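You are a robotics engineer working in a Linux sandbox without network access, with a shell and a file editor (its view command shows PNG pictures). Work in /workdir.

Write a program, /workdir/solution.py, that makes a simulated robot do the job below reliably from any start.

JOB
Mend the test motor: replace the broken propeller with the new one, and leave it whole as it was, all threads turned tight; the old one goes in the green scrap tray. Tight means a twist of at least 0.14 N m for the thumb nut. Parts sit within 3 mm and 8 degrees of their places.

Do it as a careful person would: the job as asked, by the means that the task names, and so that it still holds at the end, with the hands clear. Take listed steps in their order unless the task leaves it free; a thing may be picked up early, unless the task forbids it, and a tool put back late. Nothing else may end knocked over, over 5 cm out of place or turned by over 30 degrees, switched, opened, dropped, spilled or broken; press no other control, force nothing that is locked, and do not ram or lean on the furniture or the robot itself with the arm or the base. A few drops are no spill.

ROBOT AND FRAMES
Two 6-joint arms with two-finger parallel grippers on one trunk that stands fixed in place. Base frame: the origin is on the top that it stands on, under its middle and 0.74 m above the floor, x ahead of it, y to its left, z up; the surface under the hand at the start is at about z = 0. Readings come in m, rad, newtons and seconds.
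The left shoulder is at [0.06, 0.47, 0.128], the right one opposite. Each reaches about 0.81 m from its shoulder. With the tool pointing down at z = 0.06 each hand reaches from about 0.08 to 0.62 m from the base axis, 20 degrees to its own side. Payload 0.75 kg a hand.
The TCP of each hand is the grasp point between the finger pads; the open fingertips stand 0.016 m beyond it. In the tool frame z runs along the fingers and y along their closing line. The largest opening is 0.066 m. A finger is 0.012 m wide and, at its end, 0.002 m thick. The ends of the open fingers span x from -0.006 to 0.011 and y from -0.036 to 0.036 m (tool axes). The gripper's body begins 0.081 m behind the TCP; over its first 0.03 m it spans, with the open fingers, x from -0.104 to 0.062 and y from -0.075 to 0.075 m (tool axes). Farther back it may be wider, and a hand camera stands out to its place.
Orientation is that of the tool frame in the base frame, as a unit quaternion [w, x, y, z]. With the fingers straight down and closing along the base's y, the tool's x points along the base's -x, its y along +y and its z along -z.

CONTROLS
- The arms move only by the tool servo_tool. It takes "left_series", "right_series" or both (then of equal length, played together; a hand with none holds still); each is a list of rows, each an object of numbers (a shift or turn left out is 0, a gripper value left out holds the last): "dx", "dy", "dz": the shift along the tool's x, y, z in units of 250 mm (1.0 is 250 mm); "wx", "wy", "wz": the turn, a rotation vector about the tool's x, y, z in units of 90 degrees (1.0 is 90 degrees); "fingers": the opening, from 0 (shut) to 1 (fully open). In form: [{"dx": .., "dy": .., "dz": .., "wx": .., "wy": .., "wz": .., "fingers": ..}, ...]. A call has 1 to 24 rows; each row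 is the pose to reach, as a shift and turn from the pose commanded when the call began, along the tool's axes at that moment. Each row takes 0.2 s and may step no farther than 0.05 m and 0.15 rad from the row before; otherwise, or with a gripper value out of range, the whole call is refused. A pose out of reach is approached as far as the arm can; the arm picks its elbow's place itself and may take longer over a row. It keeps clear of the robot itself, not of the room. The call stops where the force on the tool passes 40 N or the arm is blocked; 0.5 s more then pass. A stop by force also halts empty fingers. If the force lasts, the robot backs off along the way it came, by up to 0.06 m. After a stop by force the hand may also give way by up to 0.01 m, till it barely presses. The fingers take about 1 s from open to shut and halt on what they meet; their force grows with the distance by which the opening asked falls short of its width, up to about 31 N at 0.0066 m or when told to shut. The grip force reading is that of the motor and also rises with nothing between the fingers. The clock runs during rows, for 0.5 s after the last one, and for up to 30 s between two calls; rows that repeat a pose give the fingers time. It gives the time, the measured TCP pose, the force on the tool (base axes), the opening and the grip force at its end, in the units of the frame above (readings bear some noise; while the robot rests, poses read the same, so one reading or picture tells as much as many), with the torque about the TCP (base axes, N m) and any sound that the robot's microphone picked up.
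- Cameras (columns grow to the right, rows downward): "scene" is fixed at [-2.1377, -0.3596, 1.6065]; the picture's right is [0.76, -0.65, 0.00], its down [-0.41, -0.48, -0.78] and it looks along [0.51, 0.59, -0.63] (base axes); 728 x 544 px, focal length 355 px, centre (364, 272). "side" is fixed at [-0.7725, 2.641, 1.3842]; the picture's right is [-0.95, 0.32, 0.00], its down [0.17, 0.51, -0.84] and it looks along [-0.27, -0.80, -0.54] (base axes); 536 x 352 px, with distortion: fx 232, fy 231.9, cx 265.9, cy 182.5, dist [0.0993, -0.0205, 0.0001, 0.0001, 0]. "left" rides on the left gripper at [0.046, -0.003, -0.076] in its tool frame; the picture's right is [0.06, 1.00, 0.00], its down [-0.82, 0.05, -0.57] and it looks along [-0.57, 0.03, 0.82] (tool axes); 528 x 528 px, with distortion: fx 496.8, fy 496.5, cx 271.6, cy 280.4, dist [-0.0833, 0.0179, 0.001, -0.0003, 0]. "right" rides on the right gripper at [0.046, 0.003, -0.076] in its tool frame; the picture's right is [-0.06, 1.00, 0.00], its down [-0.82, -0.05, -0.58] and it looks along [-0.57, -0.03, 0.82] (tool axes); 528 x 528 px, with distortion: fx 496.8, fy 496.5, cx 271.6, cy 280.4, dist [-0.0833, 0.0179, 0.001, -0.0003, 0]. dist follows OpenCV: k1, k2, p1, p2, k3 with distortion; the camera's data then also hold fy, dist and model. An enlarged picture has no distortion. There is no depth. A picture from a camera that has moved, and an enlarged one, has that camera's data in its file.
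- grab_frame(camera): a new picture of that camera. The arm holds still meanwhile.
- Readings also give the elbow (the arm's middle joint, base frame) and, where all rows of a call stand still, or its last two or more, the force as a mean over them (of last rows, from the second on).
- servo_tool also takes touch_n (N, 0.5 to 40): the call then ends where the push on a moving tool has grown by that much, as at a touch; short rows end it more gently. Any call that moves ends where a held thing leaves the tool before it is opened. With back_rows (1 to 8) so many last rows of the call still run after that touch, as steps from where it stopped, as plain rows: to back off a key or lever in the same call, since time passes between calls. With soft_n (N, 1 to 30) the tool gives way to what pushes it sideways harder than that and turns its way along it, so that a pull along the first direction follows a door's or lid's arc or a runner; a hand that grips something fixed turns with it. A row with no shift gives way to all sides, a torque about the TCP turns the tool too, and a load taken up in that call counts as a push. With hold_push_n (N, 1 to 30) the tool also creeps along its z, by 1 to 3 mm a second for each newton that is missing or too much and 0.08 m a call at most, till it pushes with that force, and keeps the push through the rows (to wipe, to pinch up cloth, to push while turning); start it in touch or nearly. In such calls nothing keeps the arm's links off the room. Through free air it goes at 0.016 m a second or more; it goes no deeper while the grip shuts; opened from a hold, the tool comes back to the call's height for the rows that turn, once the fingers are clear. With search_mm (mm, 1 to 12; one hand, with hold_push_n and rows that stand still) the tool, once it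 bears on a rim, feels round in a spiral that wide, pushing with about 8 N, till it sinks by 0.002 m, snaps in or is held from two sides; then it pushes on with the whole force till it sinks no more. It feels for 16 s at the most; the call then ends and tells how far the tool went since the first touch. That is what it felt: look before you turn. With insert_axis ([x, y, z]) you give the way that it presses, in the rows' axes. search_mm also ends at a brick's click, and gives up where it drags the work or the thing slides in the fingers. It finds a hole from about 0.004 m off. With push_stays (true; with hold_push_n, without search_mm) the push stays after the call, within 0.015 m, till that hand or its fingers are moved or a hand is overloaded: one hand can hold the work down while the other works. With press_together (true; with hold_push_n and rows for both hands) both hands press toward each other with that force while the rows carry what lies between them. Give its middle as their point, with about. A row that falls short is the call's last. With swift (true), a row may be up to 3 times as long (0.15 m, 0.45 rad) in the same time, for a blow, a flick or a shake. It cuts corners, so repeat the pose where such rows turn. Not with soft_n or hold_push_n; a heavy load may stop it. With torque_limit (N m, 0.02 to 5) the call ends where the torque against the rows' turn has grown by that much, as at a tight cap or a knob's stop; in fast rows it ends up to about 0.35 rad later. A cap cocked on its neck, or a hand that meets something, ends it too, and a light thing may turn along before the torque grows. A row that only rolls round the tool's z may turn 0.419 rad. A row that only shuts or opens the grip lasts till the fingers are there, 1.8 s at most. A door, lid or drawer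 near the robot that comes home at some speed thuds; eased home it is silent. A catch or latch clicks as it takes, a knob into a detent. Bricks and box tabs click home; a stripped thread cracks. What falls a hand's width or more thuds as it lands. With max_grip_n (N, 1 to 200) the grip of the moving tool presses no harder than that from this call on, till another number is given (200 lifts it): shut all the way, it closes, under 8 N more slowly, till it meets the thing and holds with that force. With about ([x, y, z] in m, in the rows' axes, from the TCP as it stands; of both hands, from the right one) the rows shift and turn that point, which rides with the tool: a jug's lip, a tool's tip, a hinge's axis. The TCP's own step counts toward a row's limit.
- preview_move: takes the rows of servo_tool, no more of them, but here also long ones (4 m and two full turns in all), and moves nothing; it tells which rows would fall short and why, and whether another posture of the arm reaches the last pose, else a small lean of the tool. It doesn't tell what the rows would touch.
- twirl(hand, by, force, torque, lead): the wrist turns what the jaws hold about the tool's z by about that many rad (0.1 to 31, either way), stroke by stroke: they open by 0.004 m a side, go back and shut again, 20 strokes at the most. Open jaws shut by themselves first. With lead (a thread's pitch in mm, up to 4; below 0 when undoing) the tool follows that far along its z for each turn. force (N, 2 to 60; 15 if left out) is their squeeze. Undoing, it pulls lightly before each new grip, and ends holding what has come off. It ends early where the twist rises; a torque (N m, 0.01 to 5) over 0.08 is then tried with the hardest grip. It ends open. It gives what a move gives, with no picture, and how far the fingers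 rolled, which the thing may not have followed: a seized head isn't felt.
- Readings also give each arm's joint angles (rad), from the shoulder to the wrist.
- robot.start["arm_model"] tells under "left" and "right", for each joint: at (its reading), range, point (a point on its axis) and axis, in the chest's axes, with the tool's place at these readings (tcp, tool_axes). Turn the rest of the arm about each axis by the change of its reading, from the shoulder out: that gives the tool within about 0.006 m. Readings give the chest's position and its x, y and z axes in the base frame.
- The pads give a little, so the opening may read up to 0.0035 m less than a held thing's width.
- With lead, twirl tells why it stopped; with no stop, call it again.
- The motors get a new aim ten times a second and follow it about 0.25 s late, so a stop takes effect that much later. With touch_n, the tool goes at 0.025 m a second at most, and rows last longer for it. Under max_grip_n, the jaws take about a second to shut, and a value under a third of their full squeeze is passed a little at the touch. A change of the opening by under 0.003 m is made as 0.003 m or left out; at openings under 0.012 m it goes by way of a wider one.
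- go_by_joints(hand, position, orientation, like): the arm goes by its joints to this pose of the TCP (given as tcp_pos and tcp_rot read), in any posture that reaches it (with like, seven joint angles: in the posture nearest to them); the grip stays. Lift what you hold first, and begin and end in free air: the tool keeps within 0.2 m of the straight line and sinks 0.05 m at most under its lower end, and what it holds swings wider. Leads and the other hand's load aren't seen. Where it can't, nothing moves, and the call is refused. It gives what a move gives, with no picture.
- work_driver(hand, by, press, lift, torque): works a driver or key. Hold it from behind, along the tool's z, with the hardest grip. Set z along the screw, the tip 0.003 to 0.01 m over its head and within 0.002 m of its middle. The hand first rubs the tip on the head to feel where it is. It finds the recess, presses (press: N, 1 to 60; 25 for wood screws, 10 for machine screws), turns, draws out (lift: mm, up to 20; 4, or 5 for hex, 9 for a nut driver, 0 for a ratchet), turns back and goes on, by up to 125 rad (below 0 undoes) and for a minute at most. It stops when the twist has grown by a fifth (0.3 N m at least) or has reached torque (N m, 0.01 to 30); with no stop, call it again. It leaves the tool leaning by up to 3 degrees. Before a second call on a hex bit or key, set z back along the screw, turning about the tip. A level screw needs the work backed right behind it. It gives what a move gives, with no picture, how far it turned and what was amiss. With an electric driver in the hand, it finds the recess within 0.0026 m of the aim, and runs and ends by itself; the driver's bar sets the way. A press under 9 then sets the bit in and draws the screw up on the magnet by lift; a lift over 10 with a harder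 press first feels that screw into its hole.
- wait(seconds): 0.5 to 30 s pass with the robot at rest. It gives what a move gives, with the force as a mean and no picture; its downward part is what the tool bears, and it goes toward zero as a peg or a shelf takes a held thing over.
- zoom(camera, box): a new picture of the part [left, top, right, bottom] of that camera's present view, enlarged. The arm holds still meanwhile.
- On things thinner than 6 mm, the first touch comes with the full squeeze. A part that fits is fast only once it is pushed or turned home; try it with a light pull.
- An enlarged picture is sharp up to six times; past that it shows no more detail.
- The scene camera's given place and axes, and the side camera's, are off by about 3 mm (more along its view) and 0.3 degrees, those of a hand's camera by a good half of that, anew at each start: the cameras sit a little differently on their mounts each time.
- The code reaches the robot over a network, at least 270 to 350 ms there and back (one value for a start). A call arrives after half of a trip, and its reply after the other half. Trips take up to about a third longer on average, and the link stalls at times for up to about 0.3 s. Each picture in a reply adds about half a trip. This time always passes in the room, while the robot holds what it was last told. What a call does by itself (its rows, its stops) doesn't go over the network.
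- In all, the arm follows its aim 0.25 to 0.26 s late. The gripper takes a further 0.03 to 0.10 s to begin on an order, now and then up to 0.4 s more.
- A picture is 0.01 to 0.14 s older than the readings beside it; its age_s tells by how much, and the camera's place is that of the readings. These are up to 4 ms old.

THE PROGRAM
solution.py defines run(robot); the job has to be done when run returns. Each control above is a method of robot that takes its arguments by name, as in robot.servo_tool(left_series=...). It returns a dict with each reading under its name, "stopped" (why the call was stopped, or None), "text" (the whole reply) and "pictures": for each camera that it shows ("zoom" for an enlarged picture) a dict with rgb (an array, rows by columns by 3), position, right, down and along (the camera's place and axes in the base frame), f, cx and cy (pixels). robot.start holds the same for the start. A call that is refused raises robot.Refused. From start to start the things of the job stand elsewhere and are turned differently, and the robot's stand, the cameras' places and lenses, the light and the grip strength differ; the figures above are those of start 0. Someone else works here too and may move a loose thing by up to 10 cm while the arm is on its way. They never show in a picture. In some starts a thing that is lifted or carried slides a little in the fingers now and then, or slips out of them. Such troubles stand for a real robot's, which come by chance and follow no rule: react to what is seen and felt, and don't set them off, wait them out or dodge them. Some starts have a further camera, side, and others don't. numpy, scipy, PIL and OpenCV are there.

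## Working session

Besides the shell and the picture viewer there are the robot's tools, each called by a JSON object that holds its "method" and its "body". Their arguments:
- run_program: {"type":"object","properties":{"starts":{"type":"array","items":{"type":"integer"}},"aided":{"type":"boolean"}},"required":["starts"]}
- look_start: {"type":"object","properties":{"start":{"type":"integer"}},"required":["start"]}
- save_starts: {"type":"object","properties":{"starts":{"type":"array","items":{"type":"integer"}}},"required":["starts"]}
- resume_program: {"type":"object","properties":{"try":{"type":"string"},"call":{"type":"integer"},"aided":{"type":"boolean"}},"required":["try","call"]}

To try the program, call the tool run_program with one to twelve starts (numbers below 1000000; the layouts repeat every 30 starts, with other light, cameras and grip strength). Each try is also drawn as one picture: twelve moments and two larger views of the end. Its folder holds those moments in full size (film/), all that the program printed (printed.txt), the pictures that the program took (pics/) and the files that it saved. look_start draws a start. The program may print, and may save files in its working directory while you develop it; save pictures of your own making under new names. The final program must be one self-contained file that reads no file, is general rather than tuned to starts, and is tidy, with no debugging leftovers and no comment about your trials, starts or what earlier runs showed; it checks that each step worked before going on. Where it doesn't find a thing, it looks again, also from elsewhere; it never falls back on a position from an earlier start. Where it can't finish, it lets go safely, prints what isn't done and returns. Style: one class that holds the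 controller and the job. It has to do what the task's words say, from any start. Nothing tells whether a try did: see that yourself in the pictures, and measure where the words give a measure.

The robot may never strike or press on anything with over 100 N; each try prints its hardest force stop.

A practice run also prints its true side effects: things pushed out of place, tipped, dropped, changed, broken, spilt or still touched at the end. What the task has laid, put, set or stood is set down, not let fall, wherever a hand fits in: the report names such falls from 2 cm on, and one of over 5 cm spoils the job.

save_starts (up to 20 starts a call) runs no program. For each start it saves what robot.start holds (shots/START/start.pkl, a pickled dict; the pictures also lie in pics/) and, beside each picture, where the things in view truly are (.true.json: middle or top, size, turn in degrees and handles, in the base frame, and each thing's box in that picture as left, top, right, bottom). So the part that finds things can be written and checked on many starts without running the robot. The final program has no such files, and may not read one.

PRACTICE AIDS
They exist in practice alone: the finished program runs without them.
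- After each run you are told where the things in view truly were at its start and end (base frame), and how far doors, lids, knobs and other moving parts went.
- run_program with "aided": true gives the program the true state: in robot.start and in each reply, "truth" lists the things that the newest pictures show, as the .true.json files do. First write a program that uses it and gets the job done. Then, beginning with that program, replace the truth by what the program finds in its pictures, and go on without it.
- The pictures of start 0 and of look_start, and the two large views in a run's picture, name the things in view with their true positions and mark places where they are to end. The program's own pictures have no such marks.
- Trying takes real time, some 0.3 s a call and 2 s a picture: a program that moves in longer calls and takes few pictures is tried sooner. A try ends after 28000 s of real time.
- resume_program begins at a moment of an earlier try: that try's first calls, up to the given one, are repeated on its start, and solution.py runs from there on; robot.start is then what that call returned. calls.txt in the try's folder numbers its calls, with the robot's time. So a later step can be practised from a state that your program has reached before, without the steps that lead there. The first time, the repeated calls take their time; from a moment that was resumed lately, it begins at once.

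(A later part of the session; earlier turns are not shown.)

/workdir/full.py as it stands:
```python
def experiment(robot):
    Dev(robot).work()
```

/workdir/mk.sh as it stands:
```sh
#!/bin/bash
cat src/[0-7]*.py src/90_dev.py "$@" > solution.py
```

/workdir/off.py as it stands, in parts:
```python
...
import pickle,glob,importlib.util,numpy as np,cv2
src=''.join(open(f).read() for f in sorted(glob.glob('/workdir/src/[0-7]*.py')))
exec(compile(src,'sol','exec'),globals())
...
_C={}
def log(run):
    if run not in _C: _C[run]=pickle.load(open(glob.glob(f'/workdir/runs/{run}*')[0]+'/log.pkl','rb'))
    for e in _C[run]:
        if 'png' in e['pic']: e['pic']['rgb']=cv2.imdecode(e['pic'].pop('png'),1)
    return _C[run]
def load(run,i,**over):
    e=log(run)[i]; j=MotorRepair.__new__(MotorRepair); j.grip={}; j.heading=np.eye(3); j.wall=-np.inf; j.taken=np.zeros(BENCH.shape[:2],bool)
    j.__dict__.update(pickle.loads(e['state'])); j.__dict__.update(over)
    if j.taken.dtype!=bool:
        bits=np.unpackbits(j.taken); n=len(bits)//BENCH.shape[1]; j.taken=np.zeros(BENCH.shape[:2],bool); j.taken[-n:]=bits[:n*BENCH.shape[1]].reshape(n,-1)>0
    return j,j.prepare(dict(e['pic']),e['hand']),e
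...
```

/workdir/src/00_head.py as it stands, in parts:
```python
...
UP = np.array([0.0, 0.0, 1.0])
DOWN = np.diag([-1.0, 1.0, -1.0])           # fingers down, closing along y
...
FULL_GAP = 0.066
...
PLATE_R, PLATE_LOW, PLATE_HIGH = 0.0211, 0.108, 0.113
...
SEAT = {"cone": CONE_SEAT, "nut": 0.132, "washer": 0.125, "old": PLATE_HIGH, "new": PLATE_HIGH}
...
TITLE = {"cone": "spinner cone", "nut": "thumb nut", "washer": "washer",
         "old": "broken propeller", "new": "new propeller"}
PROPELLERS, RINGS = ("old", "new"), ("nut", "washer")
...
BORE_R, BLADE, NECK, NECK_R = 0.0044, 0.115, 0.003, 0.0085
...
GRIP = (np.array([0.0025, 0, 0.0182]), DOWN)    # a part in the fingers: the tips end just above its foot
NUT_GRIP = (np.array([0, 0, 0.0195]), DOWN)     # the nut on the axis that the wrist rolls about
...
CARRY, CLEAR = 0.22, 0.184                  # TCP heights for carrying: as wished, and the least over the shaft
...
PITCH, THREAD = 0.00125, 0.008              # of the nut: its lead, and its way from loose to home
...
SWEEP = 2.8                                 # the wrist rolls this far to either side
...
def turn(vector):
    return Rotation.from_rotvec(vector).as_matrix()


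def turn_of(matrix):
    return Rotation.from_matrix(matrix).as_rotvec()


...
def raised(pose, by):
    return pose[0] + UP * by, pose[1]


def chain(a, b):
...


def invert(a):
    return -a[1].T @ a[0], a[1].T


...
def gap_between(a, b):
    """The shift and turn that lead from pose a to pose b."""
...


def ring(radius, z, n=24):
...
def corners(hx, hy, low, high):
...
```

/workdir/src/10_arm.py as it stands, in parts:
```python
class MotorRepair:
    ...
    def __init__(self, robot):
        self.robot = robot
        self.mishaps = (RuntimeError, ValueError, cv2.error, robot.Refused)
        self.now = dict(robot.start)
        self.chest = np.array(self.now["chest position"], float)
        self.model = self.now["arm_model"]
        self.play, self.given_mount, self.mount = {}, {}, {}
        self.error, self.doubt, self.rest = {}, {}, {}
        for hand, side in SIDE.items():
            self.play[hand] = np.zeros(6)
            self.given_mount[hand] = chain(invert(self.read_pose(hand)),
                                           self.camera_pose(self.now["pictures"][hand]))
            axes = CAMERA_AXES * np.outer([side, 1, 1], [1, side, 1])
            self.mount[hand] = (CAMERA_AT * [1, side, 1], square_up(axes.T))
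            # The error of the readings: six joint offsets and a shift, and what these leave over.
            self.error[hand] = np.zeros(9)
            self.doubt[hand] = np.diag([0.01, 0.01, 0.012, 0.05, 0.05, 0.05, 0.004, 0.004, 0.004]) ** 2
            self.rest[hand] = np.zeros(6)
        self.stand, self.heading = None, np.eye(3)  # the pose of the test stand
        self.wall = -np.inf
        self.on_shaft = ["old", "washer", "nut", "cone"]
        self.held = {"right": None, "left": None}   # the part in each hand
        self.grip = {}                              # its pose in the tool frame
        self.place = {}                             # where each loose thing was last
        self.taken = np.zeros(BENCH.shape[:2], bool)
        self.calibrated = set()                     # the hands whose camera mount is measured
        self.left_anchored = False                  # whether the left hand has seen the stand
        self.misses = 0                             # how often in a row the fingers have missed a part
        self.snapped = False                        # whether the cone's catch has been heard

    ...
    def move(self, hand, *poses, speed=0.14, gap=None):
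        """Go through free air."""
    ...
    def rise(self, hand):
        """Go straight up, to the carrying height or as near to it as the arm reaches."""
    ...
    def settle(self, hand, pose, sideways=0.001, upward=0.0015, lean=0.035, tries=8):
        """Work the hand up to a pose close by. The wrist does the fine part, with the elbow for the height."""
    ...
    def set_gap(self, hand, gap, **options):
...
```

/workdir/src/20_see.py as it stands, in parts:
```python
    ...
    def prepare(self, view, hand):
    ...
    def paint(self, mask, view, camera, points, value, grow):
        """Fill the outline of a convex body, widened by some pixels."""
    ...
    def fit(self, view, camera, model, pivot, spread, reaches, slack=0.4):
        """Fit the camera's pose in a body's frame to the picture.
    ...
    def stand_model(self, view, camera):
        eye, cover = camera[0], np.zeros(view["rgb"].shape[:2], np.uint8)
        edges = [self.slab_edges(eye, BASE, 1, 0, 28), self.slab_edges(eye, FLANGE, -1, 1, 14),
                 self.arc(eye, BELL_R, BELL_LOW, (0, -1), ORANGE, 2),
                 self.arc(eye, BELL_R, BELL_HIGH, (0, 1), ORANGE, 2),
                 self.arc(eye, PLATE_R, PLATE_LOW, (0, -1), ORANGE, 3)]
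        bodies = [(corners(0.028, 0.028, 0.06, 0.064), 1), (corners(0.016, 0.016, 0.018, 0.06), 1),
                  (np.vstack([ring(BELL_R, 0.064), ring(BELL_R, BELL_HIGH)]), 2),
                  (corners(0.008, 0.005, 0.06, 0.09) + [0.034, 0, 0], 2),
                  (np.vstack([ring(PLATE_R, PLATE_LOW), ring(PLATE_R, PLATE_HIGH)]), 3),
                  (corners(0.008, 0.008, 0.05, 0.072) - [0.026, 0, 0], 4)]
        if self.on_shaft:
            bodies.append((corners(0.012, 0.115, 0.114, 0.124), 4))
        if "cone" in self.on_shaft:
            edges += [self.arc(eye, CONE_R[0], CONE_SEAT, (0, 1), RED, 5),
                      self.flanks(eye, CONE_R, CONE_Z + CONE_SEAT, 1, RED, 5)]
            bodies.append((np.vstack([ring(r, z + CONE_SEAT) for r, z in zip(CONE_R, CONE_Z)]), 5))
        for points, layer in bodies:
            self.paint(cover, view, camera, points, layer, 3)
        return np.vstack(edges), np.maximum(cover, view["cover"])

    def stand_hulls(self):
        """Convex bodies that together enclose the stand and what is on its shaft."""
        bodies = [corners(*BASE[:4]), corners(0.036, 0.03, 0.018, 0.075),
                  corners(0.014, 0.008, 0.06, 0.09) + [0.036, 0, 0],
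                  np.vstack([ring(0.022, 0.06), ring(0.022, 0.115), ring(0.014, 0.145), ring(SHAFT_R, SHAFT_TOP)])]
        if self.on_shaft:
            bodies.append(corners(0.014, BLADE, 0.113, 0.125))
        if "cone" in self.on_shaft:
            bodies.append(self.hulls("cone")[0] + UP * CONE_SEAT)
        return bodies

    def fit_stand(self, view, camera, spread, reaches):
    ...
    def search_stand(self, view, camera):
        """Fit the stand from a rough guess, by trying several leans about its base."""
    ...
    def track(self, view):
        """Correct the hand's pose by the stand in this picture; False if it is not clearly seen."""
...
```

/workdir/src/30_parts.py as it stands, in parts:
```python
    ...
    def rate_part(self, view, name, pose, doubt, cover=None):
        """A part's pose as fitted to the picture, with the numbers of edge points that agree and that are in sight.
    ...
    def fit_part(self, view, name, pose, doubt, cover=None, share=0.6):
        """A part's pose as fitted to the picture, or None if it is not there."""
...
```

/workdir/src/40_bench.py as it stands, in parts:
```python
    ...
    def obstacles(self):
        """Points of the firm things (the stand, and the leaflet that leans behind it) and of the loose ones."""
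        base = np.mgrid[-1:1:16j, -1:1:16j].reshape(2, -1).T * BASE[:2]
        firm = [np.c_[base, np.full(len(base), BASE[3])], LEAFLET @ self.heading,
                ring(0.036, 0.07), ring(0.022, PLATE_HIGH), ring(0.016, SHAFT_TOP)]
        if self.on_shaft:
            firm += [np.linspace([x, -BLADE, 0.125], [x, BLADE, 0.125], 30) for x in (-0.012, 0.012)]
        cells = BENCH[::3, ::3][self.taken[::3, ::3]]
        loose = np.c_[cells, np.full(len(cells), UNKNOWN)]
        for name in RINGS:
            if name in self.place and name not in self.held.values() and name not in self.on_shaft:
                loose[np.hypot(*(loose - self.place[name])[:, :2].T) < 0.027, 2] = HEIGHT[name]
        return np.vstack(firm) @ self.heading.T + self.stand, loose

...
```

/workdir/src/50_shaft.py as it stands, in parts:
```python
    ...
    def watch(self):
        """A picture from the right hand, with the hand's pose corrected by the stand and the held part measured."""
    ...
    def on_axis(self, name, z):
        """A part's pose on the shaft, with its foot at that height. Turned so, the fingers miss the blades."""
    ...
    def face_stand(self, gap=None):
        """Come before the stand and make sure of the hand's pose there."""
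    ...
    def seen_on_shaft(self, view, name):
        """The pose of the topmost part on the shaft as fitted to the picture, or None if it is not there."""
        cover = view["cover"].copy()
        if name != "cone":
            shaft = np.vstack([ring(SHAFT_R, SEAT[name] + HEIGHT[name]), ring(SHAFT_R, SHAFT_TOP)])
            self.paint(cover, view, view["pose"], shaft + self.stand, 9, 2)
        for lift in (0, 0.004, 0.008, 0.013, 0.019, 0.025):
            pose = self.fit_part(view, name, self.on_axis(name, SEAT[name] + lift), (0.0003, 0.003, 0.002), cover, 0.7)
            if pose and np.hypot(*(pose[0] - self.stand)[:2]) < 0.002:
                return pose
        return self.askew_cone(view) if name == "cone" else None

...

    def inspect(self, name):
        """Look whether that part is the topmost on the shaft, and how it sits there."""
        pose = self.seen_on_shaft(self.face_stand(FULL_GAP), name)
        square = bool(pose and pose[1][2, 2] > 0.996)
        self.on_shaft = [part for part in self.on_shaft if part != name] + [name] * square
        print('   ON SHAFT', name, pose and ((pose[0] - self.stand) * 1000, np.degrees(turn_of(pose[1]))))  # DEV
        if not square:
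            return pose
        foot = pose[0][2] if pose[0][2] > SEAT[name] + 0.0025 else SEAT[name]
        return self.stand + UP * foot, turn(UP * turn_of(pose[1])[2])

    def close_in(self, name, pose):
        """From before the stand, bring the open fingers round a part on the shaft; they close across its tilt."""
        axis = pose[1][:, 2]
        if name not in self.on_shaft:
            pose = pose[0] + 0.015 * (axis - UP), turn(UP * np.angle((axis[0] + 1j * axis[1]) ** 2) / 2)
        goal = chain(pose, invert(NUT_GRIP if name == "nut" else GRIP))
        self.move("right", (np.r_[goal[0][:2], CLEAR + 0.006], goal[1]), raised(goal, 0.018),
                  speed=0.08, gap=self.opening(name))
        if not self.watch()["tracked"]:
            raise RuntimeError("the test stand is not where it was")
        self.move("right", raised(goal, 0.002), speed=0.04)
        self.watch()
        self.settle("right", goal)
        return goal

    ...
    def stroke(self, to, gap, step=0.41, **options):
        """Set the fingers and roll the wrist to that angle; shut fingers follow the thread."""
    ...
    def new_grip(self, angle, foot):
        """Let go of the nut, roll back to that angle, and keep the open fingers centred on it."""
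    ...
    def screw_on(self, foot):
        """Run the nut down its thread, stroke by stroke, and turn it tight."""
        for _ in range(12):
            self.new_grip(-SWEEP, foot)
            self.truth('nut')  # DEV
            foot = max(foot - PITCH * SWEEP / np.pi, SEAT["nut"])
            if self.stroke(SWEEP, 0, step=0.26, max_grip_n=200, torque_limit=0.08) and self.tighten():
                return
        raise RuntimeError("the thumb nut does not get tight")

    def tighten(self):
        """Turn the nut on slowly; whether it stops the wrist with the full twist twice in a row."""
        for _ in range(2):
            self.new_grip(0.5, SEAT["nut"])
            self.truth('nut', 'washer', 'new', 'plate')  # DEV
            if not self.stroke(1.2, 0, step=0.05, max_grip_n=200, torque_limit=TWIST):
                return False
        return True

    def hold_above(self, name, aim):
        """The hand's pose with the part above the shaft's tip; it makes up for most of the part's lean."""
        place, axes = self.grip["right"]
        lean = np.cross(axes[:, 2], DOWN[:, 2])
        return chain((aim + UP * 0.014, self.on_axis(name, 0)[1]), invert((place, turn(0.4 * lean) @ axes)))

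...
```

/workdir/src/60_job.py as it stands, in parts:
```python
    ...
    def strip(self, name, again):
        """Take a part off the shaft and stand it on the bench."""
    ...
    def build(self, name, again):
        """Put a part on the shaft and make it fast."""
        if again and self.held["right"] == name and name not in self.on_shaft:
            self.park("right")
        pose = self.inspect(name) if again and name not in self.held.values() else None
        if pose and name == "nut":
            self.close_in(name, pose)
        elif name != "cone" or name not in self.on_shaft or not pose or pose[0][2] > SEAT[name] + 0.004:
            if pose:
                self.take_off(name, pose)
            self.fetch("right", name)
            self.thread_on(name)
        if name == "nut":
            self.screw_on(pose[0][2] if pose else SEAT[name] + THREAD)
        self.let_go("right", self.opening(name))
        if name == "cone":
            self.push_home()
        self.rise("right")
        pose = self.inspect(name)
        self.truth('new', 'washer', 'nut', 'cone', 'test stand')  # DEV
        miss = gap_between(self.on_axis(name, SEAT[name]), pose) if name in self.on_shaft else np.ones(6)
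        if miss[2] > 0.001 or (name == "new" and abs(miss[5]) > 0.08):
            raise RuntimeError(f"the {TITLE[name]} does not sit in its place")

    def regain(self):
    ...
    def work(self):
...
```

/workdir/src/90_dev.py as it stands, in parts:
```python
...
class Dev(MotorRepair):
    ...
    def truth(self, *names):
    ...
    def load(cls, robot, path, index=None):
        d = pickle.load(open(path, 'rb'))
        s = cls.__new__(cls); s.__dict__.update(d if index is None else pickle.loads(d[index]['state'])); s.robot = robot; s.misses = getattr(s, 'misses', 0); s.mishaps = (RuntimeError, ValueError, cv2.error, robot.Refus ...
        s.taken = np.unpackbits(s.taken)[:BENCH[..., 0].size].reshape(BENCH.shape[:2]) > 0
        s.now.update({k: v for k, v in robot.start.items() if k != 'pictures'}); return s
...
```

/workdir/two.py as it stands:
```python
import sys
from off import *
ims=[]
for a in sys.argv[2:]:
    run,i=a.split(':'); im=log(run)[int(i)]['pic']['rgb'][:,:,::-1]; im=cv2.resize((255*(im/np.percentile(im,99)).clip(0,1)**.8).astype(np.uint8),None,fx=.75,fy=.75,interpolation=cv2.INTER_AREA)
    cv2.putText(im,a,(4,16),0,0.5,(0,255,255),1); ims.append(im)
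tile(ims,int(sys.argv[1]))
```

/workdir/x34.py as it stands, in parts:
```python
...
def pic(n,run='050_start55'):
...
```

```bash
cd /workdir; cp -r src src_bak6; cat > /tmp/ed.py <<'E'
import sys; sys.path.insert(0,'/workdir'); from sub import sub
sub('00_head.py','''        self.on_shaft = ["old", "washer", "nut", "cone"]
''','''        self.on_shaft = ["old", "washer", "nut", "cone"]
        self.astray = 0.0                           # how far the propeller there is turned out of its place
''')
sub('20_see.py','''            bodies.append((corners(0.012, 0.115, 0.114, 0.124), 4))
''','''            bodies.append((corners(0.012, BLADE, 0.114, 0.124) @ turn(UP * -self.astray), 4))
''')
sub('20_see.py','''            bodies.append(corners(0.014, BLADE, 0.113, 0.125))
''','''            bodies.append(corners(0.014, BLADE, 0.113, 0.125) @ turn(UP * -self.astray))
''')
sub('40_bench.py','''            firm += [np.linspace([x, -BLADE, 0.125], [x, BLADE, 0.125], 30) for x in (-0.012, 0.012)]
''','''            firm += [np.linspace([x, -BLADE, 0.125], [x, BLADE, 0.125], 30) @ turn(UP * -self.astray)
                     for x in (-0.012, 0.012)]
''')
sub('50_shaft.py','''        for lift in (0, 0.004, 0.008, 0.013, 0.019, 0.025):
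            pose = self.fit_part(view, name, self.on_axis(name, SEAT[name] + lift), (0.0003, 0.003, 0.002), cover, 0.7)
''','''        for lift in (0, 0.004, 0.008, 0.013, 0.019, 0.025):
            guess = chain(self.on_axis(name, SEAT[name] + lift), (np.zeros(3), turn(UP * self.astray)))
            pose = self.fit_part(view, name, guess, (0.0003, 0.003, 0.002), cover, 0.7)
''')
sub('50_shaft.py','''    def inspect(self, name):
        """Look whether that part is the topmost on the shaft, and how it sits there."""
        pose = self.seen_on_shaft(self.face_stand(FULL_GAP), name)
''','''    def gauge_blades(self, view):
        """Measure how far the propeller on the shaft is turned; without one in sight, that is nil."""
        cover, (place, axes) = view["cover"].copy(), self.on_axis("new", PLATE_HIGH)
        self.paint(cover, view, view["pose"], np.vstack([ring(0.014, z) for z in (0.125, 0.15)]) + self.stand, 9, 2)
        fits = [self.rate_part(view, "new", (place, axes @ turn(UP * angle)), (0.0003, 0.0005, 0.002), cover)
                for angle in np.radians(np.arange(0, 180, 6))]
        pose, good, seen = max(fits, key=lambda fit: 2 * fit[1] - fit[2])
        angle = (turn_of(pose[1] @ axes.T)[2] + 0.7) % np.pi - 0.7
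        print('   gauge', good, seen, np.degrees(angle).round(1), sorted(2 * f[1] - f[2] for f in fits)[-6:])  # DEV
        self.astray = angle if good >= 14 and good > 0.6 * seen else 0.0

    def inspect(self, name):
        """Look whether that part is the topmost on the shaft, and how it sits there."""
        view = self.face_stand(FULL_GAP)
        if name != "cone":
            self.gauge_blades(view)
        pose = self.seen_on_shaft(view, name)
''')
sub('50_shaft.py','''        return self.stand + UP * foot, turn(UP * turn_of(pose[1])[2])
''','''        return self.stand + UP * foot, turn(UP * turn_of(pose[1])[2]) if name in PROPELLERS else self.heading
''')
sub('50_shaft.py','''            self.new_grip(-SWEEP, foot)
            self.truth('nut')  # DEV
            foot = max(foot - PITCH * SWEEP / np.pi, SEAT["nut"])
''','''            self.new_grip(-SWEEP, max(foot, SEAT["nut"] + 0.0025))     # the fingertips stay off the washer
            self.truth('nut', 'new')  # DEV
            foot -= PITCH * SWEEP / np.pi
''')
sub('50_shaft.py','''            self.new_grip(0.5, SEAT["nut"])
''','''            self.new_grip(0.5, SEAT["nut"] + 0.001)
''')
sub('50_shaft.py','''    def hold_above(self, name, aim):
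''','''    def swing_blades(self):
        """Swing the loose propeller into its place, with a blade between the half-shut fingers."""
        place, axes = self.on_axis("new", PLATE_HIGH)
        ways = [chain((place, axes @ turn(UP * (angle + np.pi))), (np.array([-0.06, 0, 0.014]), DOWN))
                for angle in np.linspace(self.astray - np.pi * (self.astray > 0.8), 0, 8)]
        self.move("right", (np.r_[ways[0][0][:2], CLEAR], ways[0][1]), ways[0], speed=0.08, gap=0.05)
        self.set_gap("right", 0.026)
        self.move("right", *ways[1:], speed=0.04)
        self.astray = 0.0
        self.watch()
        self.settle("right", ways[-1], sideways=0.0015, upward=0.004, tries=4)
        self.set_gap("right", 0.05)
        self.rise("right")

    def realign(self, nut):
        """Loosen the nut, which is at this pose, and bring the propeller under it back into its place."""
        if nut[0][2] < SEAT["nut"] + 0.001:
            self.close_in("nut", nut)
            self.new_grip(SWEEP, SEAT["nut"])
            self.stroke(-SWEEP, 0, max_grip_n=200)
            self.stroke(0, 0.04)
            self.rise("right")
        for _ in range(4):
            if self.inspect("nut") and abs(self.astray) < 0.06:
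                return
            self.swing_blades()
        raise RuntimeError("the new propeller does not swing into its place")

    def hold_above(self, name, aim):
''')
sub('60_job.py','''        if pose and name == "nut":
            self.close_in(name, pose)
''','''        if pose and name == "nut":
            if abs(self.astray) > 0.06:
                self.realign(pose)
            self.close_in(name, pose)
''')
sub('60_job.py','''        miss = gap_between(self.on_axis(name, SEAT[name]), pose) if name in self.on_shaft else np.ones(6)
        if miss[2] > 0.001 or (name == "new" and abs(miss[5]) > 0.08):
            raise RuntimeError(f"the {TITLE[name]} does not sit in its place")
''','''        if name not in self.on_shaft or pose[0][2] > SEAT[name] + 0.001:
            raise RuntimeError(f"the {TITLE[name]} does not sit in its place")
        if name in ("new", "nut") and abs(self.astray) > 0.09:
            raise RuntimeError("the new propeller is turned out of its place")
''')
sub('off.py'.replace('off.py','../off.py'),"j.grip={};","j.grip={}; j.astray=0.0;")
sub('90_dev.py',"s.misses = getattr(s, 'misses', 0);","s.misses = getattr(s, 'misses', 0); s.astray = getattr(s, 'astray', 0.0);")
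E
python3 /tmp/ed.py; cat > x36.py <<'E'
from off import *
import off,json,io,contextlib,re,sys,time
for run in sys.argv[1:]:
    d=glob.glob(f'/workdir/runs/{run}*')[0]; tr=open(d+'/trace.txt').read()
    for m in re.finditer(r'look (\d+)\n((?:   .*\n)*?)   ON SHAFT (\w+) (None)?',tr):
        if m[3]=='cone': continue
        j,v,e=load(run,int(m[1]))
        with contextlib.redirect_stdout(io.StringIO()): j.track(v)
        t0=time.time()
        with contextlib.redirect_stdout(io.StringIO()) as f: j.gauge_blades(v)
        ts=[(t['name'][:3],t['yaw']) for t in e['truth'] or [] if 'propeller' in t['name'] and t['centre'][2]>0.1]
        print(run[4:],m[1],m[3],m[4] or '',f.getvalue().strip(),ts,round(time.time()-t0,1))
    off._C.clear()
E
python3 x36.py 048_start23 049_start18 049_start19 049_start21
```

```text
Traceback (most recent call last):
  File "/tmp/ed.py", line 2, in <module>
    sub('00_head.py','''        self.on_shaft = ["old", "washer", "nut", "cone"]
    ~~~^^^^^^^^^^^^^^^^^^^^^^^^^^^^^^^^^^^^^^^^^^^^^^^^^^^^^^^^^^^^^^^^^^^^^^^^^
  File "/workdir/sub.py", line 2, in sub
    path='/workdir/src/'+path; s=open(path).read(); assert s.count(a)==1,(path,a,s.count(a)); open(path,'w').write(s.replace(a,b))
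                                                           ^^^^^^^^^^^^^
AssertionError: ('/workdir/src/00_head.py', '        self.on_shaft = ["old", "washer", "nut", "cone"]\n', 0)
Traceback (most recent call last):
  File "/workdir/x36.py", line 10, in <module>
    with contextlib.redirect_stdout(io.StringIO()) as f: j.gauge_blades(v)
                                                         ^^^^^^^^^^^^^^
AttributeError: 'MotorRepair' object has no attribute 'gauge_blades'
```

```bash
cd /workdir; sed -i "s/sub('00_head.py'/sub('10_arm.py'/" /tmp/ed.py; python3 /tmp/ed.py && python3 x36.py 048_start23 049_start18 049_start19 049_start21
```

```text
start23 8 nut  gauge 31 36 0.3 [-11, 26, 26, 26, 26, 26] [('bro', -90.0)] 0.5
start23 21 washer  gauge 32 37 0.3 [-15, -15, -14, 27, 27, 27] [('bro', -90.0)] 0.5
start23 26 old  gauge 30 37 0.2 [-13, -11, 23, 23, 23, 23] [('bro', -90.0)] 0.5
start23 43 new  gauge 31 37 -1.2 [-10, 25, 25, 25, 25, 25] [('new', -91.0)] 0.5
start23 49 washer  gauge 31 37 -1.0 [-12, -12, 25, 25, 25, 25] [('new', -91.0)] 0.5
start23 65 nut  gauge 30 36 -0.9 [-13, -12, 22, 22, 24, 24] [('new', -91.0)] 0.5
start18 8 nut  gauge 31 38 0.2 [-16, -16, 24, 24, 24, 24] [('bro', -90.0)] 0.5
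start18 19 nut None gauge 33 37 0.2 [-16, -14, 29, 29, 29, 29] [('bro', -90.0)] 0.5
start18 24 washer  gauge 31 37 0.1 [-16, -15, 23, 23, 25, 25] [('bro', -90.0)] 0.5
start18 28 old  gauge 31 36 0.1 [-14, -13, 26, 26, 26, 26] [('bro', -90.0)] 0.5
start18 43 new None gauge 2 29 79.8 [-28, -28, -28, -27, -25, -25] [] 0.5
start18 56 new  gauge 31 37 0.2 [-11, -11, 25, 25, 25, 25] [('new', -90.0)] 0.5
start18 62 washer  gauge 32 38 0.1 [-14, -13, 26, 26, 26, 26] [('new', -90.0)] 0.5
start18 78 nut  gauge 32 37 0.2 [-16, -16, -16, 27, 27, 27] [('new', -90.0)] 0.5
start19 8 nut  gauge 32 37 0.4 [-12, -10, 25, 25, 25, 27] [('bro', -90.0)] 0.5
start19 19 nut None gauge 35 39 0.3 [-14, -12, -11, 31, 31, 31] [('bro', -93.0)] 0.5
start19 28 nut None gauge 30 37 0.3 [-13, -13, -12, 23, 23, 23] [('bro', -93.0)] 0.5
start19 31 nut None gauge 31 37 0.3 [-11, -9, 25, 25, 25, 25] [('bro', -93.0)] 0.5
start19 36 washer  gauge 30 36 0.3 [-13, -12, 24, 24, 24, 24] [('bro', -93.0)] 0.5
start19 41 old  gauge 32 36 0.3 [-13, -11, -10, 28, 28, 28] [('bro', -93.0)] 0.5
start19 44 old None gauge 4 29 94.8 [-28, -27, -24, -24, -23, -21] [] 0.6
start19 60 new None gauge 4 29 97.4 [-27, -27, -25, -23, -22, -21] [] 0.6
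start19 73 new  gauge 32 37 2.0 [-12, -12, -12, 25, 27, 27] [('new', -92.0)] 0.5
start19 77 washer None gauge 30 35 2.0 [-14, -13, -12, 25, 25, 25] [('new', -92.0)] 0.5
start19 83 washer  gauge 33 37 1.8 [-14, -12, -9, 29, 29, 29] [('new', -92.0)] 0.5
start19 98 nut  gauge 32 37 2.0 [-13, -13, 25, 25, 25, 27] [('new', -93.0)] 0.5
start21 12 nut  gauge 32 37 0.3 [-13, -10, 27, 27, 27, 27] [('bro', -90.0)] 0.5
start21 24 washer  gauge 31 36 0.2 [-13, 26, 26, 26, 26, 26] [('bro', -90.0)] 0.5
start21 28 old  gauge 32 36 0.2 [-14, -13, 26, 28, 28, 28] [('bro', -90.0)] 0.5
start21 43 new None gauge 4 30 80.1 [-25, -25, -24, -24, -23, -22] [] 0.5
start21 49 new  gauge 32 37 -0.2 [-14, -14, -12, 27, 27, 27] [('new', -90.0)] 0.5
start21 55 washer  gauge 31 38 -0.1 [-14, -14, -13, 24, 24, 24] [('new', -90.0)] 0.5
start21 70 nut  gauge 31 37 -0.2 [-14, -14, -14, 23, 25, 25] [('new', -90.0)] 0.5
```

```bash
cd /workdir; cat >> x34.py <<'E'
j.now['right_finger_gap']=0.066
v=j.prepare(pic('290'),'right'); v['pose']=chain((np.array([-.05,0,.2]),DOWN),j.mount['right'])
cam,g,s=j.search_stand(v,v['pose']); print(g,s); v['pose']=cam; j.gauge_blades(v); print(j.fit_stand(v,cam,(.003,.01),(12,7,4,2.5))[1:])
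E
python3 x34.py | tail -3; cat > turned.py <<'E'
def experiment(robot):
    rs = np.random.RandomState(int(abs(robot.start['right_tcp_pos'][1]) * 1e4) + 1)
    class T(Dev):
        done = set()
        def spoil(self, key, to):
            if key in self.done: return
            self.done.add(key); print('SPOIL', key, to)
            self.face_stand(FULL_GAP)
            place, axes = self.on_axis("new", PLATE_HIGH)
            ways = [chain((place, axes @ turn(UP * (angle + np.pi))), (np.array([-0.06, 0, 0.014]), DOWN)) for angle in np.linspace(0, np.radians(to), 8)]
            self.move("right", (np.r_[ways[0][0][:2], CLEAR], ways[0][1]), ways[0], speed=0.08, gap=0.05)
            self.set_gap("right", 0.026); self.move("right", *ways[1:], speed=0.04); self.set_gap("right", 0.05); self.rise("right")
        def strip(self, name, again):
            if name == 'washer': self.spoil('old', rs.choice([-60, -110, 35]))
            return super().strip(name, again)
        def build(self, name, again):
            if name == 'nut': self.spoil('new', rs.choice([-65, -120, 30]))
            return super().build(name, again)
    T(robot).work()
E
./mk.sh turned.py
```

```text
83 118
   gauge 30 30 113.5 [-19, -18, -17, -17, -15, 30]
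(95, 100)
```

{"method": "run_program", "body": {"starts": [25,26], "aided": true}}

```text
start 25: the program ran to its end; ended at 752 s after 345 calls; force stops 0; side effects: none; picture: runs/051_start25/film.png
truly, at the start (base frame, m): drive plate middle [0.39, -0.04, 0.111], turned -90.0 degrees; new propeller middle [0.33, -0.19, 0.03], turned -10.0 degrees; spinner cone middle [0.39, -0.04, 0.154], turned -90.0 degrees; broken propeller middle [0.39, -0.033, 0.119], turned -90.0 degrees; scrap top [0.35, 0.19, 0.004], turned -90.0 degrees; peg block middle [0.33, -0.19, 0.016], turned -10.0 degrees; motor test stand middle [0.39, -0.04, 0.079], turned -90.0 degrees; green scrap tray middle [0.35, 0.19, 0.018], turned -90.0 degrees; receiver pack middle [0.32, 0.36, 0.015], turned -86.0 degrees; leaflet middle [0.625, -0.007, 0.133], turned -87.0 degrees; radio receiver middle [0.44, 0.36, 0.01], turned -93.0 degrees
truly, at the end (base frame, m): drive plate middle [0.39, -0.04, 0.111], turned -99.0 degrees; new propeller middle [0.39, -0.04, 0.119], turned -87.0 degrees; spinner cone middle [0.39, -0.04, 0.154], turned -90.0 degrees; broken propeller middle [0.344, 0.192, 0.01], turned 0.0 degrees; scrap top [0.35, 0.19, 0.004], turned -90.0 degrees; peg block middle [0.329, -0.191, 0.016], turned -10.0 degrees; receiver pack middle [0.32, 0.36, 0.015], turned -86.0 degrees; clamp bar middle [0.26, 0.49, 0.022], turned -90.0 degrees; green scrap tray middle [0.35, 0.19, 0.018], turned -90.0 degrees; motor test stand middle [0.39, -0.04, 0.079], turned -90.0 degrees; receiver crystal middle [0.26, 0.542, 0.02], turned -90.0 degrees; radio receiver middle [0.44, 0.36, 0.01], turned -93.0 degrees; servo arm middle [0.26, 0.585, 0.025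], turned -90.0 degrees; small parts board middle [0.26, 0.572, 0.012], turned -90.0 degrees; radio bay middle [0.42, 0.57, 0.041], turned -90.0 degrees
SPOIL old 35
Trouble: the fingers missed the broken propeller.
SPOIL new 30
Trouble: the new propeller is turned out of its place.
The motor is mended.

start 26: the program ran to its end; ended at 744 s after 343 calls; force stops 0; side effects: none; picture: runs/051_start26/film.png
truly, at the start (base frame, m): drive plate middle [0.39, -0.04, 0.111], turned -90.0 degrees; new propeller middle [0.353, -0.249, 0.03], turned 22.0 degrees; spinner cone middle [0.39, -0.04, 0.154], turned -90.0 degrees; broken propeller middle [0.39, -0.033, 0.119], turned -90.0 degrees; scrap top [0.35, 0.19, 0.004], turned -90.0 degrees; peg block middle [0.353, -0.249, 0.016], turned 22.0 degrees; motor test stand middle [0.39, -0.04, 0.079], turned -90.0 degrees; green scrap tray middle [0.35, 0.19, 0.018], turned -90.0 degrees; leaflet middle [0.604, -0.117, 0.133], turned -88.0 degrees; receiver pack middle [0.32, 0.36, 0.015], turned -86.0 degrees; radio receiver middle [0.44, 0.36, 0.01], turned -93.0 degrees
truly, at the end (base frame, m): new propeller middle [0.39, -0.04, 0.119], turned -87.0 degrees; spinner cone middle [0.39, -0.04, 0.154], turned -90.0 degrees; broken propeller middle [0.359, 0.2, 0.01], turned 176.0 degrees; scrap top [0.352, 0.2, 0.004], turned -93.0 degrees; peg block middle [0.353, -0.25, 0.016], turned 22.0 degrees; receiver pack middle [0.32, 0.36, 0.015], turned -86.0 degrees; clamp bar middle [0.26, 0.49, 0.022], turned -90.0 degrees; green scrap tray middle [0.352, 0.2, 0.018], turned -93.0 degrees; motor test stand middle [0.39, -0.04, 0.079], turned -90.0 degrees; radio receiver middle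 [0.44, 0.36, 0.01], turned -93.0 degrees; small parts board middle [0.26, 0.572, 0.012], turned -90.0 degrees; leaflet middle [0.604, -0.117, 0.133], turned -88.0 degrees; radio bay middle [0.42, 0.57, 0.041], turned -90.0 degrees
SPOIL old -110
Trouble: the broken propeller is not where it was.
SPOIL new 30
Trouble: the new propeller is turned out of its place.
The motor is mended.
```

```bash
cd /workdir; echo == 25; grep -n -B26 -A12 "fingers missed" runs/051_start25/trace.txt | cut -c1-150 | sed 's/ q=.*//' ; echo == 26; grep -n -B14 -A3 "not where it was" runs/051_start26/trace.txt | cut -c1-150 | sed 's/ q=.*//'; grep -h "TRUTH drive" runs/051_start25/trace.txt | cut -c1-60 | uniq -c
```

```text
== 25
130-#89 [193] servo r8  p=[  2.5  -0.3 191.2] r=[ 0.1 -0.3 -0.3] F=[-6.9, -7.8, -3.8]
131-#90 [198] servo r12  p=[-198.8  -94.3  221.2] r=[ 0.2 -0.5  0.1] F=[3.1, 4.7, 2.4]
132-#91 look 25
133-   fit_part washer 72 72
134-   grip True washer [ 2.02 -0.36 17.56] lean [0.35 0.4 ] yaw 0.0
135-   TRUTH prop washer [0.189, -0.136, 0.206] yaw -56.0 tilt 0 [0.203, 0.21]
136-#92 [201] servo r6  p=[-202.5  -93.4   79.1] r=[-0.  -0.1 -0.1] F=[1.3, 0.4, 1.3]
137-#93 [202] servo r3  p=[-203.5  -92.3   31.4] r=[-0.1 -0.  -0.1] F=[-0.5, 1.6, 1.5]
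138-#94 [204] servo r8 {'touch_n': 6} p=[-203.5  -92.2   18.3] r=[-0.   0.  -0.1] F=[-0.2, 0.0, 2.3]
139-#95 [206] servo r2  p=[-203.7  -92.1   18.3] r=[-0.   0.1 -0.2] F=[-0.1, 0.6, -0.4]
140-#96 [207] servo r4  p=[-203.8  -94.2   75.3] r=[-0.3  0.   0. ] F=[-0.7, -1.1, -3.6]
141-#97 [212] servo r17  p=[-49.2   0.8 201.6] r=[ 0.   0.6 -0.1] F=[3.2, 6.3, 2.0]
142-#98 look 26
143-   track 100 105 [-0.73 -0.65  0.82  0.13 -0.05  0.13]
144-   gauge 32 37 31.8 [-12, -12, -12, 27, 27, 27]
145-   fit_part old 42 47
146-   ON SHAFT old (array([ -0.07,   0.31, 113.69]), array([  0.01,  -0.01, -58.17]))
147-#99 [217] servo r12  p=[  2.5  -1.  142.3] r=[ -0.3   0.1 -58.5] F=[6.7, 9.2, 1.5]
148-#100 look 27
149-   track 54 56 [ 0.32 -0.87 -0.02  0.15 -0.    0.12]
150-#101 [218] servo r2  p=[ -0.2  -1.8 134. ] r=[ -0.2  -0.2 -58.1] F=[6.9, 9.3, 1.4]
151-#102 look 28
152-   track 47 49 [ 0.21  0.21 -0.2  -0.05 -0.03 -0.06]
153-#103 [220] servo r2  p=[  0.2  -1.3 133.4] r=[ -0.2  -0.2 -58. ] F=[6.1, 8.6, 1.3]
154-#104 [222] servo r2  p=[  0.7  -2.  130.4] r=[ -0.3  -0.5 -58. ] F=[6.5, 8.5, 1.9]
155-#105 [228] servo r2 {'max_grip_n': 200} p=[ -3.8  -1.3 131.3] r=[ -0.4  -0.3 -57.6] F=[0.1, 2.2, -1.5]
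156:Trouble: the fingers missed the broken propeller.
157-#106 [229] servo r2  p=[ -3.2  -1.6 130.6] r=[ -0.4  -0.5 -57.6] F=[-0.3, 0.7, -1.5]
158-#107 [232] servo r8  p=[  0.5  -3.  219.9] r=[  1.8  -0.4 -57.9] F=[-1.6, -0.7, -0.7]
159-#108 [235] servo r11  p=[-49.3  -0.3 196.3] r=[-0.5  0.3  0.1] F=[6.7, 9.7, 3.0]
160-#109 look 29
161-   track 101 104 [-0.68  0.85  0.31 -0.14 -0.03 -0.08]
162-   gauge 32 37 35.7 [-12, -12, 25, 25, 25, 27]
163-   fit_part old 42 48
164-   ON SHAFT old (array([ -0.18,  -0.11, 112.71]), array([ -0.03,  -0.01, -54.31]))
165-#110 [240] servo r11  p=[  1.8  -1.9 147.4] r=[ -0.2  -0.  -54.7] F=[7.5, 8.9, 1.9]
166-#111 look 30
167-   track 57 59 [ 0.74 -1.08  0.    0.12  0.08  0.06]
168-#112 [242] servo r2  p=[  0.9  -1.8 134.3] r=[  0.1   0.1 -54.2] F=[7.2, 9.5, 2.4]
== 26
158-#108 [230] servo r2  p=[-165.1   95.    20.4] r=[-0.2 -0.2 -0.5] F=[-0.4, 1.0, 0.8]
159-#109 [232] servo r4  p=[-164.8   94.7   74.2] r=[-0.7  0.1 -0.4] F=[-0.2, 1.0, -2.3]
160-#110 [237] servo r20  p=[-113.7 -214.6  252.9] r=[ 1.3 -0.1 -0.1] F=[1.8, 4.0, 1.0]
161-#111 [241] servo l13  p=[-146.7  117.5  201.9] r=[  0.6  -0.  -38.7] F=[0.8, -0.8, 1.6]
162-#112 look 29
163-   mount left 72 [ 46.    -1.82 -74.1 ]
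164-   find_stand [ 0.39 -0.04  0.  ] -4.0 5309.8223 109 128
165-#113 [245] servo l9  p=[-197.3   97.   194.1] r=[ 0.9 11.3  0.4] F=[-1.3, 1.8, 0.4]
166-#114 look 30
167-   find_part old 67 78 way 0 56 46
168-   PICK left old (0, 0, 0) 0.0
169-#115 [249] servo l11  p=[-162.4   90.2   52.9] r=[-0.9  0.1 -0.3] F=[1.4, -1.2, 1.8]
170-#116 look 31
171-   fit_part old 0 68
172:Trouble: the broken propeller is not where it was.
173-#117 [252] servo r2  p=[-114.8 -216.2  252.8] r=[1.1 0.3 0.1] F=[0.0, 1.0, -1.0]
174-#118 [256] servo l15  p=[-163.    91.1  218.4] r=[0.4 0.3 0.1] F=[-2.4, 6.6, -2.8]
175-#119 [259] servo l13  p=[-211.   330.8  260.5] r=[-1.2 -0.5 -0.6] F=[0.9, -3.5, 2.2]
      4    TRUTH drive plate [0.39, -0.04, 0.111] yaw -99.0 tilt 0 [
```

```bash
cd /workdir; grep -E "^#(10[4-6]) " runs/051_start25/trace.txt | sed 's/.*q=//' | cut -c1-260; for f in runs/0[345]*/trace.txt; do echo -n "$(basename $(dirname $f) | cut -c1-3,10-): $(grep -h 'TRUTH drive' $f | awk '{print $8}' | uniq | tr '\n' ' ') "; done; echo; cat > x37.py <<'E'
from off import *
import sys
for run in sys.argv[1:]:
    last={}
    for i,e in enumerate(log(run)):
        for t in e['truth'] or []:
            if any(k in t['name'] for k in ('drive','scrap tray','propeller')):
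                s=(tuple(t['centre']),t['yaw']) if 'prop' not in t['name'] else (t['yaw'] if abs(t['centre'][2]-.119)<.002 else tuple(t['centre']) if t['centre'][2]<.02 else None)
                if s is not None and last.get(t['name'])!=s: print(f"{i}:{t['name'][:5]}{s}",end=' '); last[t['name']]=s
    print()
E
python3 x37.py 051_start25 051_start26; python3 two.py 4 051_start25:28 051_start26:30 051_start26:31 051_start26:32
```

```text
[ 933  705  831  -33 1581] Tz=0.05 gap=45.0 gf=0.0 j7=1.988 head pan, tilt: [0.281, 1.054]
[ 939  696  844  -30 1579] Tz=-0.02 gap=28.5 gf=32.5 j7=1.988 head pan, tilt: [0.281, 1.054]
[ 939  696  848  -33 1575] Tz=0.06 gap=44.6 gf=0.2 j7=1.988 head pan, tilt: [0.281, 1.054]
0300:  03016:  0302:  0303:  0304:  0305:  03110: -90.0  03111:  03112:  03113: -92.0  0312: -98.0  0314:  0315: -90.0  0316:  0317:  0319: -90.0  03211: -89.0  0326:  0330:  0331:  0332:  0333:  0334:  0335:  0341:  0344:  0351:  0354:  0371: -88.0  03812: -90.0  03814: -90.0  03815: -91.0  03817:  0384: -90.0  0385: -90.0  0386: -90.0  0387: -90.0  03917:  04017:  04118:  04119:  04120:  04121:  04122:  04123:  04223:  04323:  04423:  04515:  04615:  04715:  04823: -90.0  04824: -91.0  04918: -90.0  04919: -94.0  04920: -90.0  04921: -90.0  05125: -99.0  05126: -95.0  
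0:drive((0.39, -0.04, 0.111), -90.0) 0:broke-90.0 0:green((0.35, 0.19, 0.018), -90.0) 22:drive((0.39, -0.04, 0.111), -88.0) 22:broke-58.0 29:drive((0.39, -0.04, 0.111), -96.0) 29:broke-54.0 32:drive((0.39, -0.04, 0.111), -99.0) 33:broke(0.218, 0.061, 0.006) 39:broke(0.344, 0.192, 0.01) 46:new p-90.0 52:drive((0.39, -0.04, 0.111), -100.0) 54:drive((0.39, -0.04, 0.111), -99.0) 54:new p-64.0 75:new p-87.0 
0:drive((0.39, -0.04, 0.111), -90.0) 0:broke-90.0 0:green((0.35, 0.19, 0.018), -90.0) 21:drive((0.39, -0.04, 0.111), -95.0) 21:broke163.0 29:broke(0.23, 0.054, 0.006) 31:broke(0.282, 0.103, 0.006) 32:broke(0.286, 0.107, 0.006) 36:green((0.351, 0.195, 0.018), -92.0) 37:green((0.352, 0.2, 0.018), -93.0) 39:broke(0.359, 0.2, 0.01) 46:new p-90.0 54:new p-62.0 74:new p-87.0 
```

View /workdir/v/a.png

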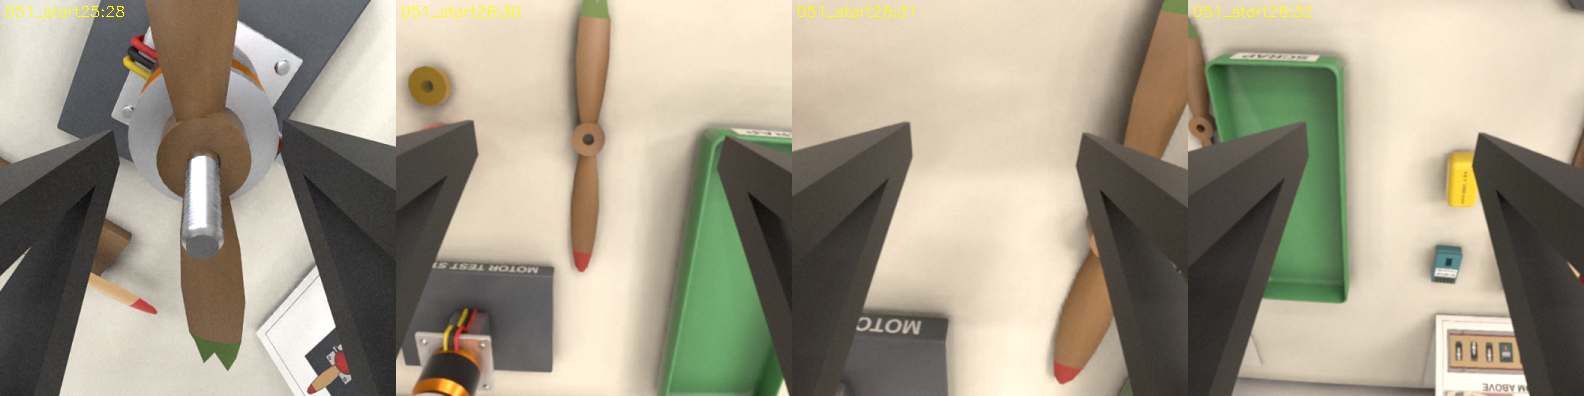

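```bash
cd /workdir; cat > /tmp/ed.py <<'E'
import sys; sys.path.insert(0,'/workdir'); from sub import sub
sub('50_shaft.py','''        goal = chain(pose, invert(NUT_GRIP if name == "nut" else GRIP))
''','''        goal = raised(chain(pose, invert(NUT_GRIP if name == "nut" else GRIP)), 0.0015 * (name in PROPELLERS))
''')
E
python3 /tmp/ed.py; ./mk.sh full.py
```

```text
(no output)
```

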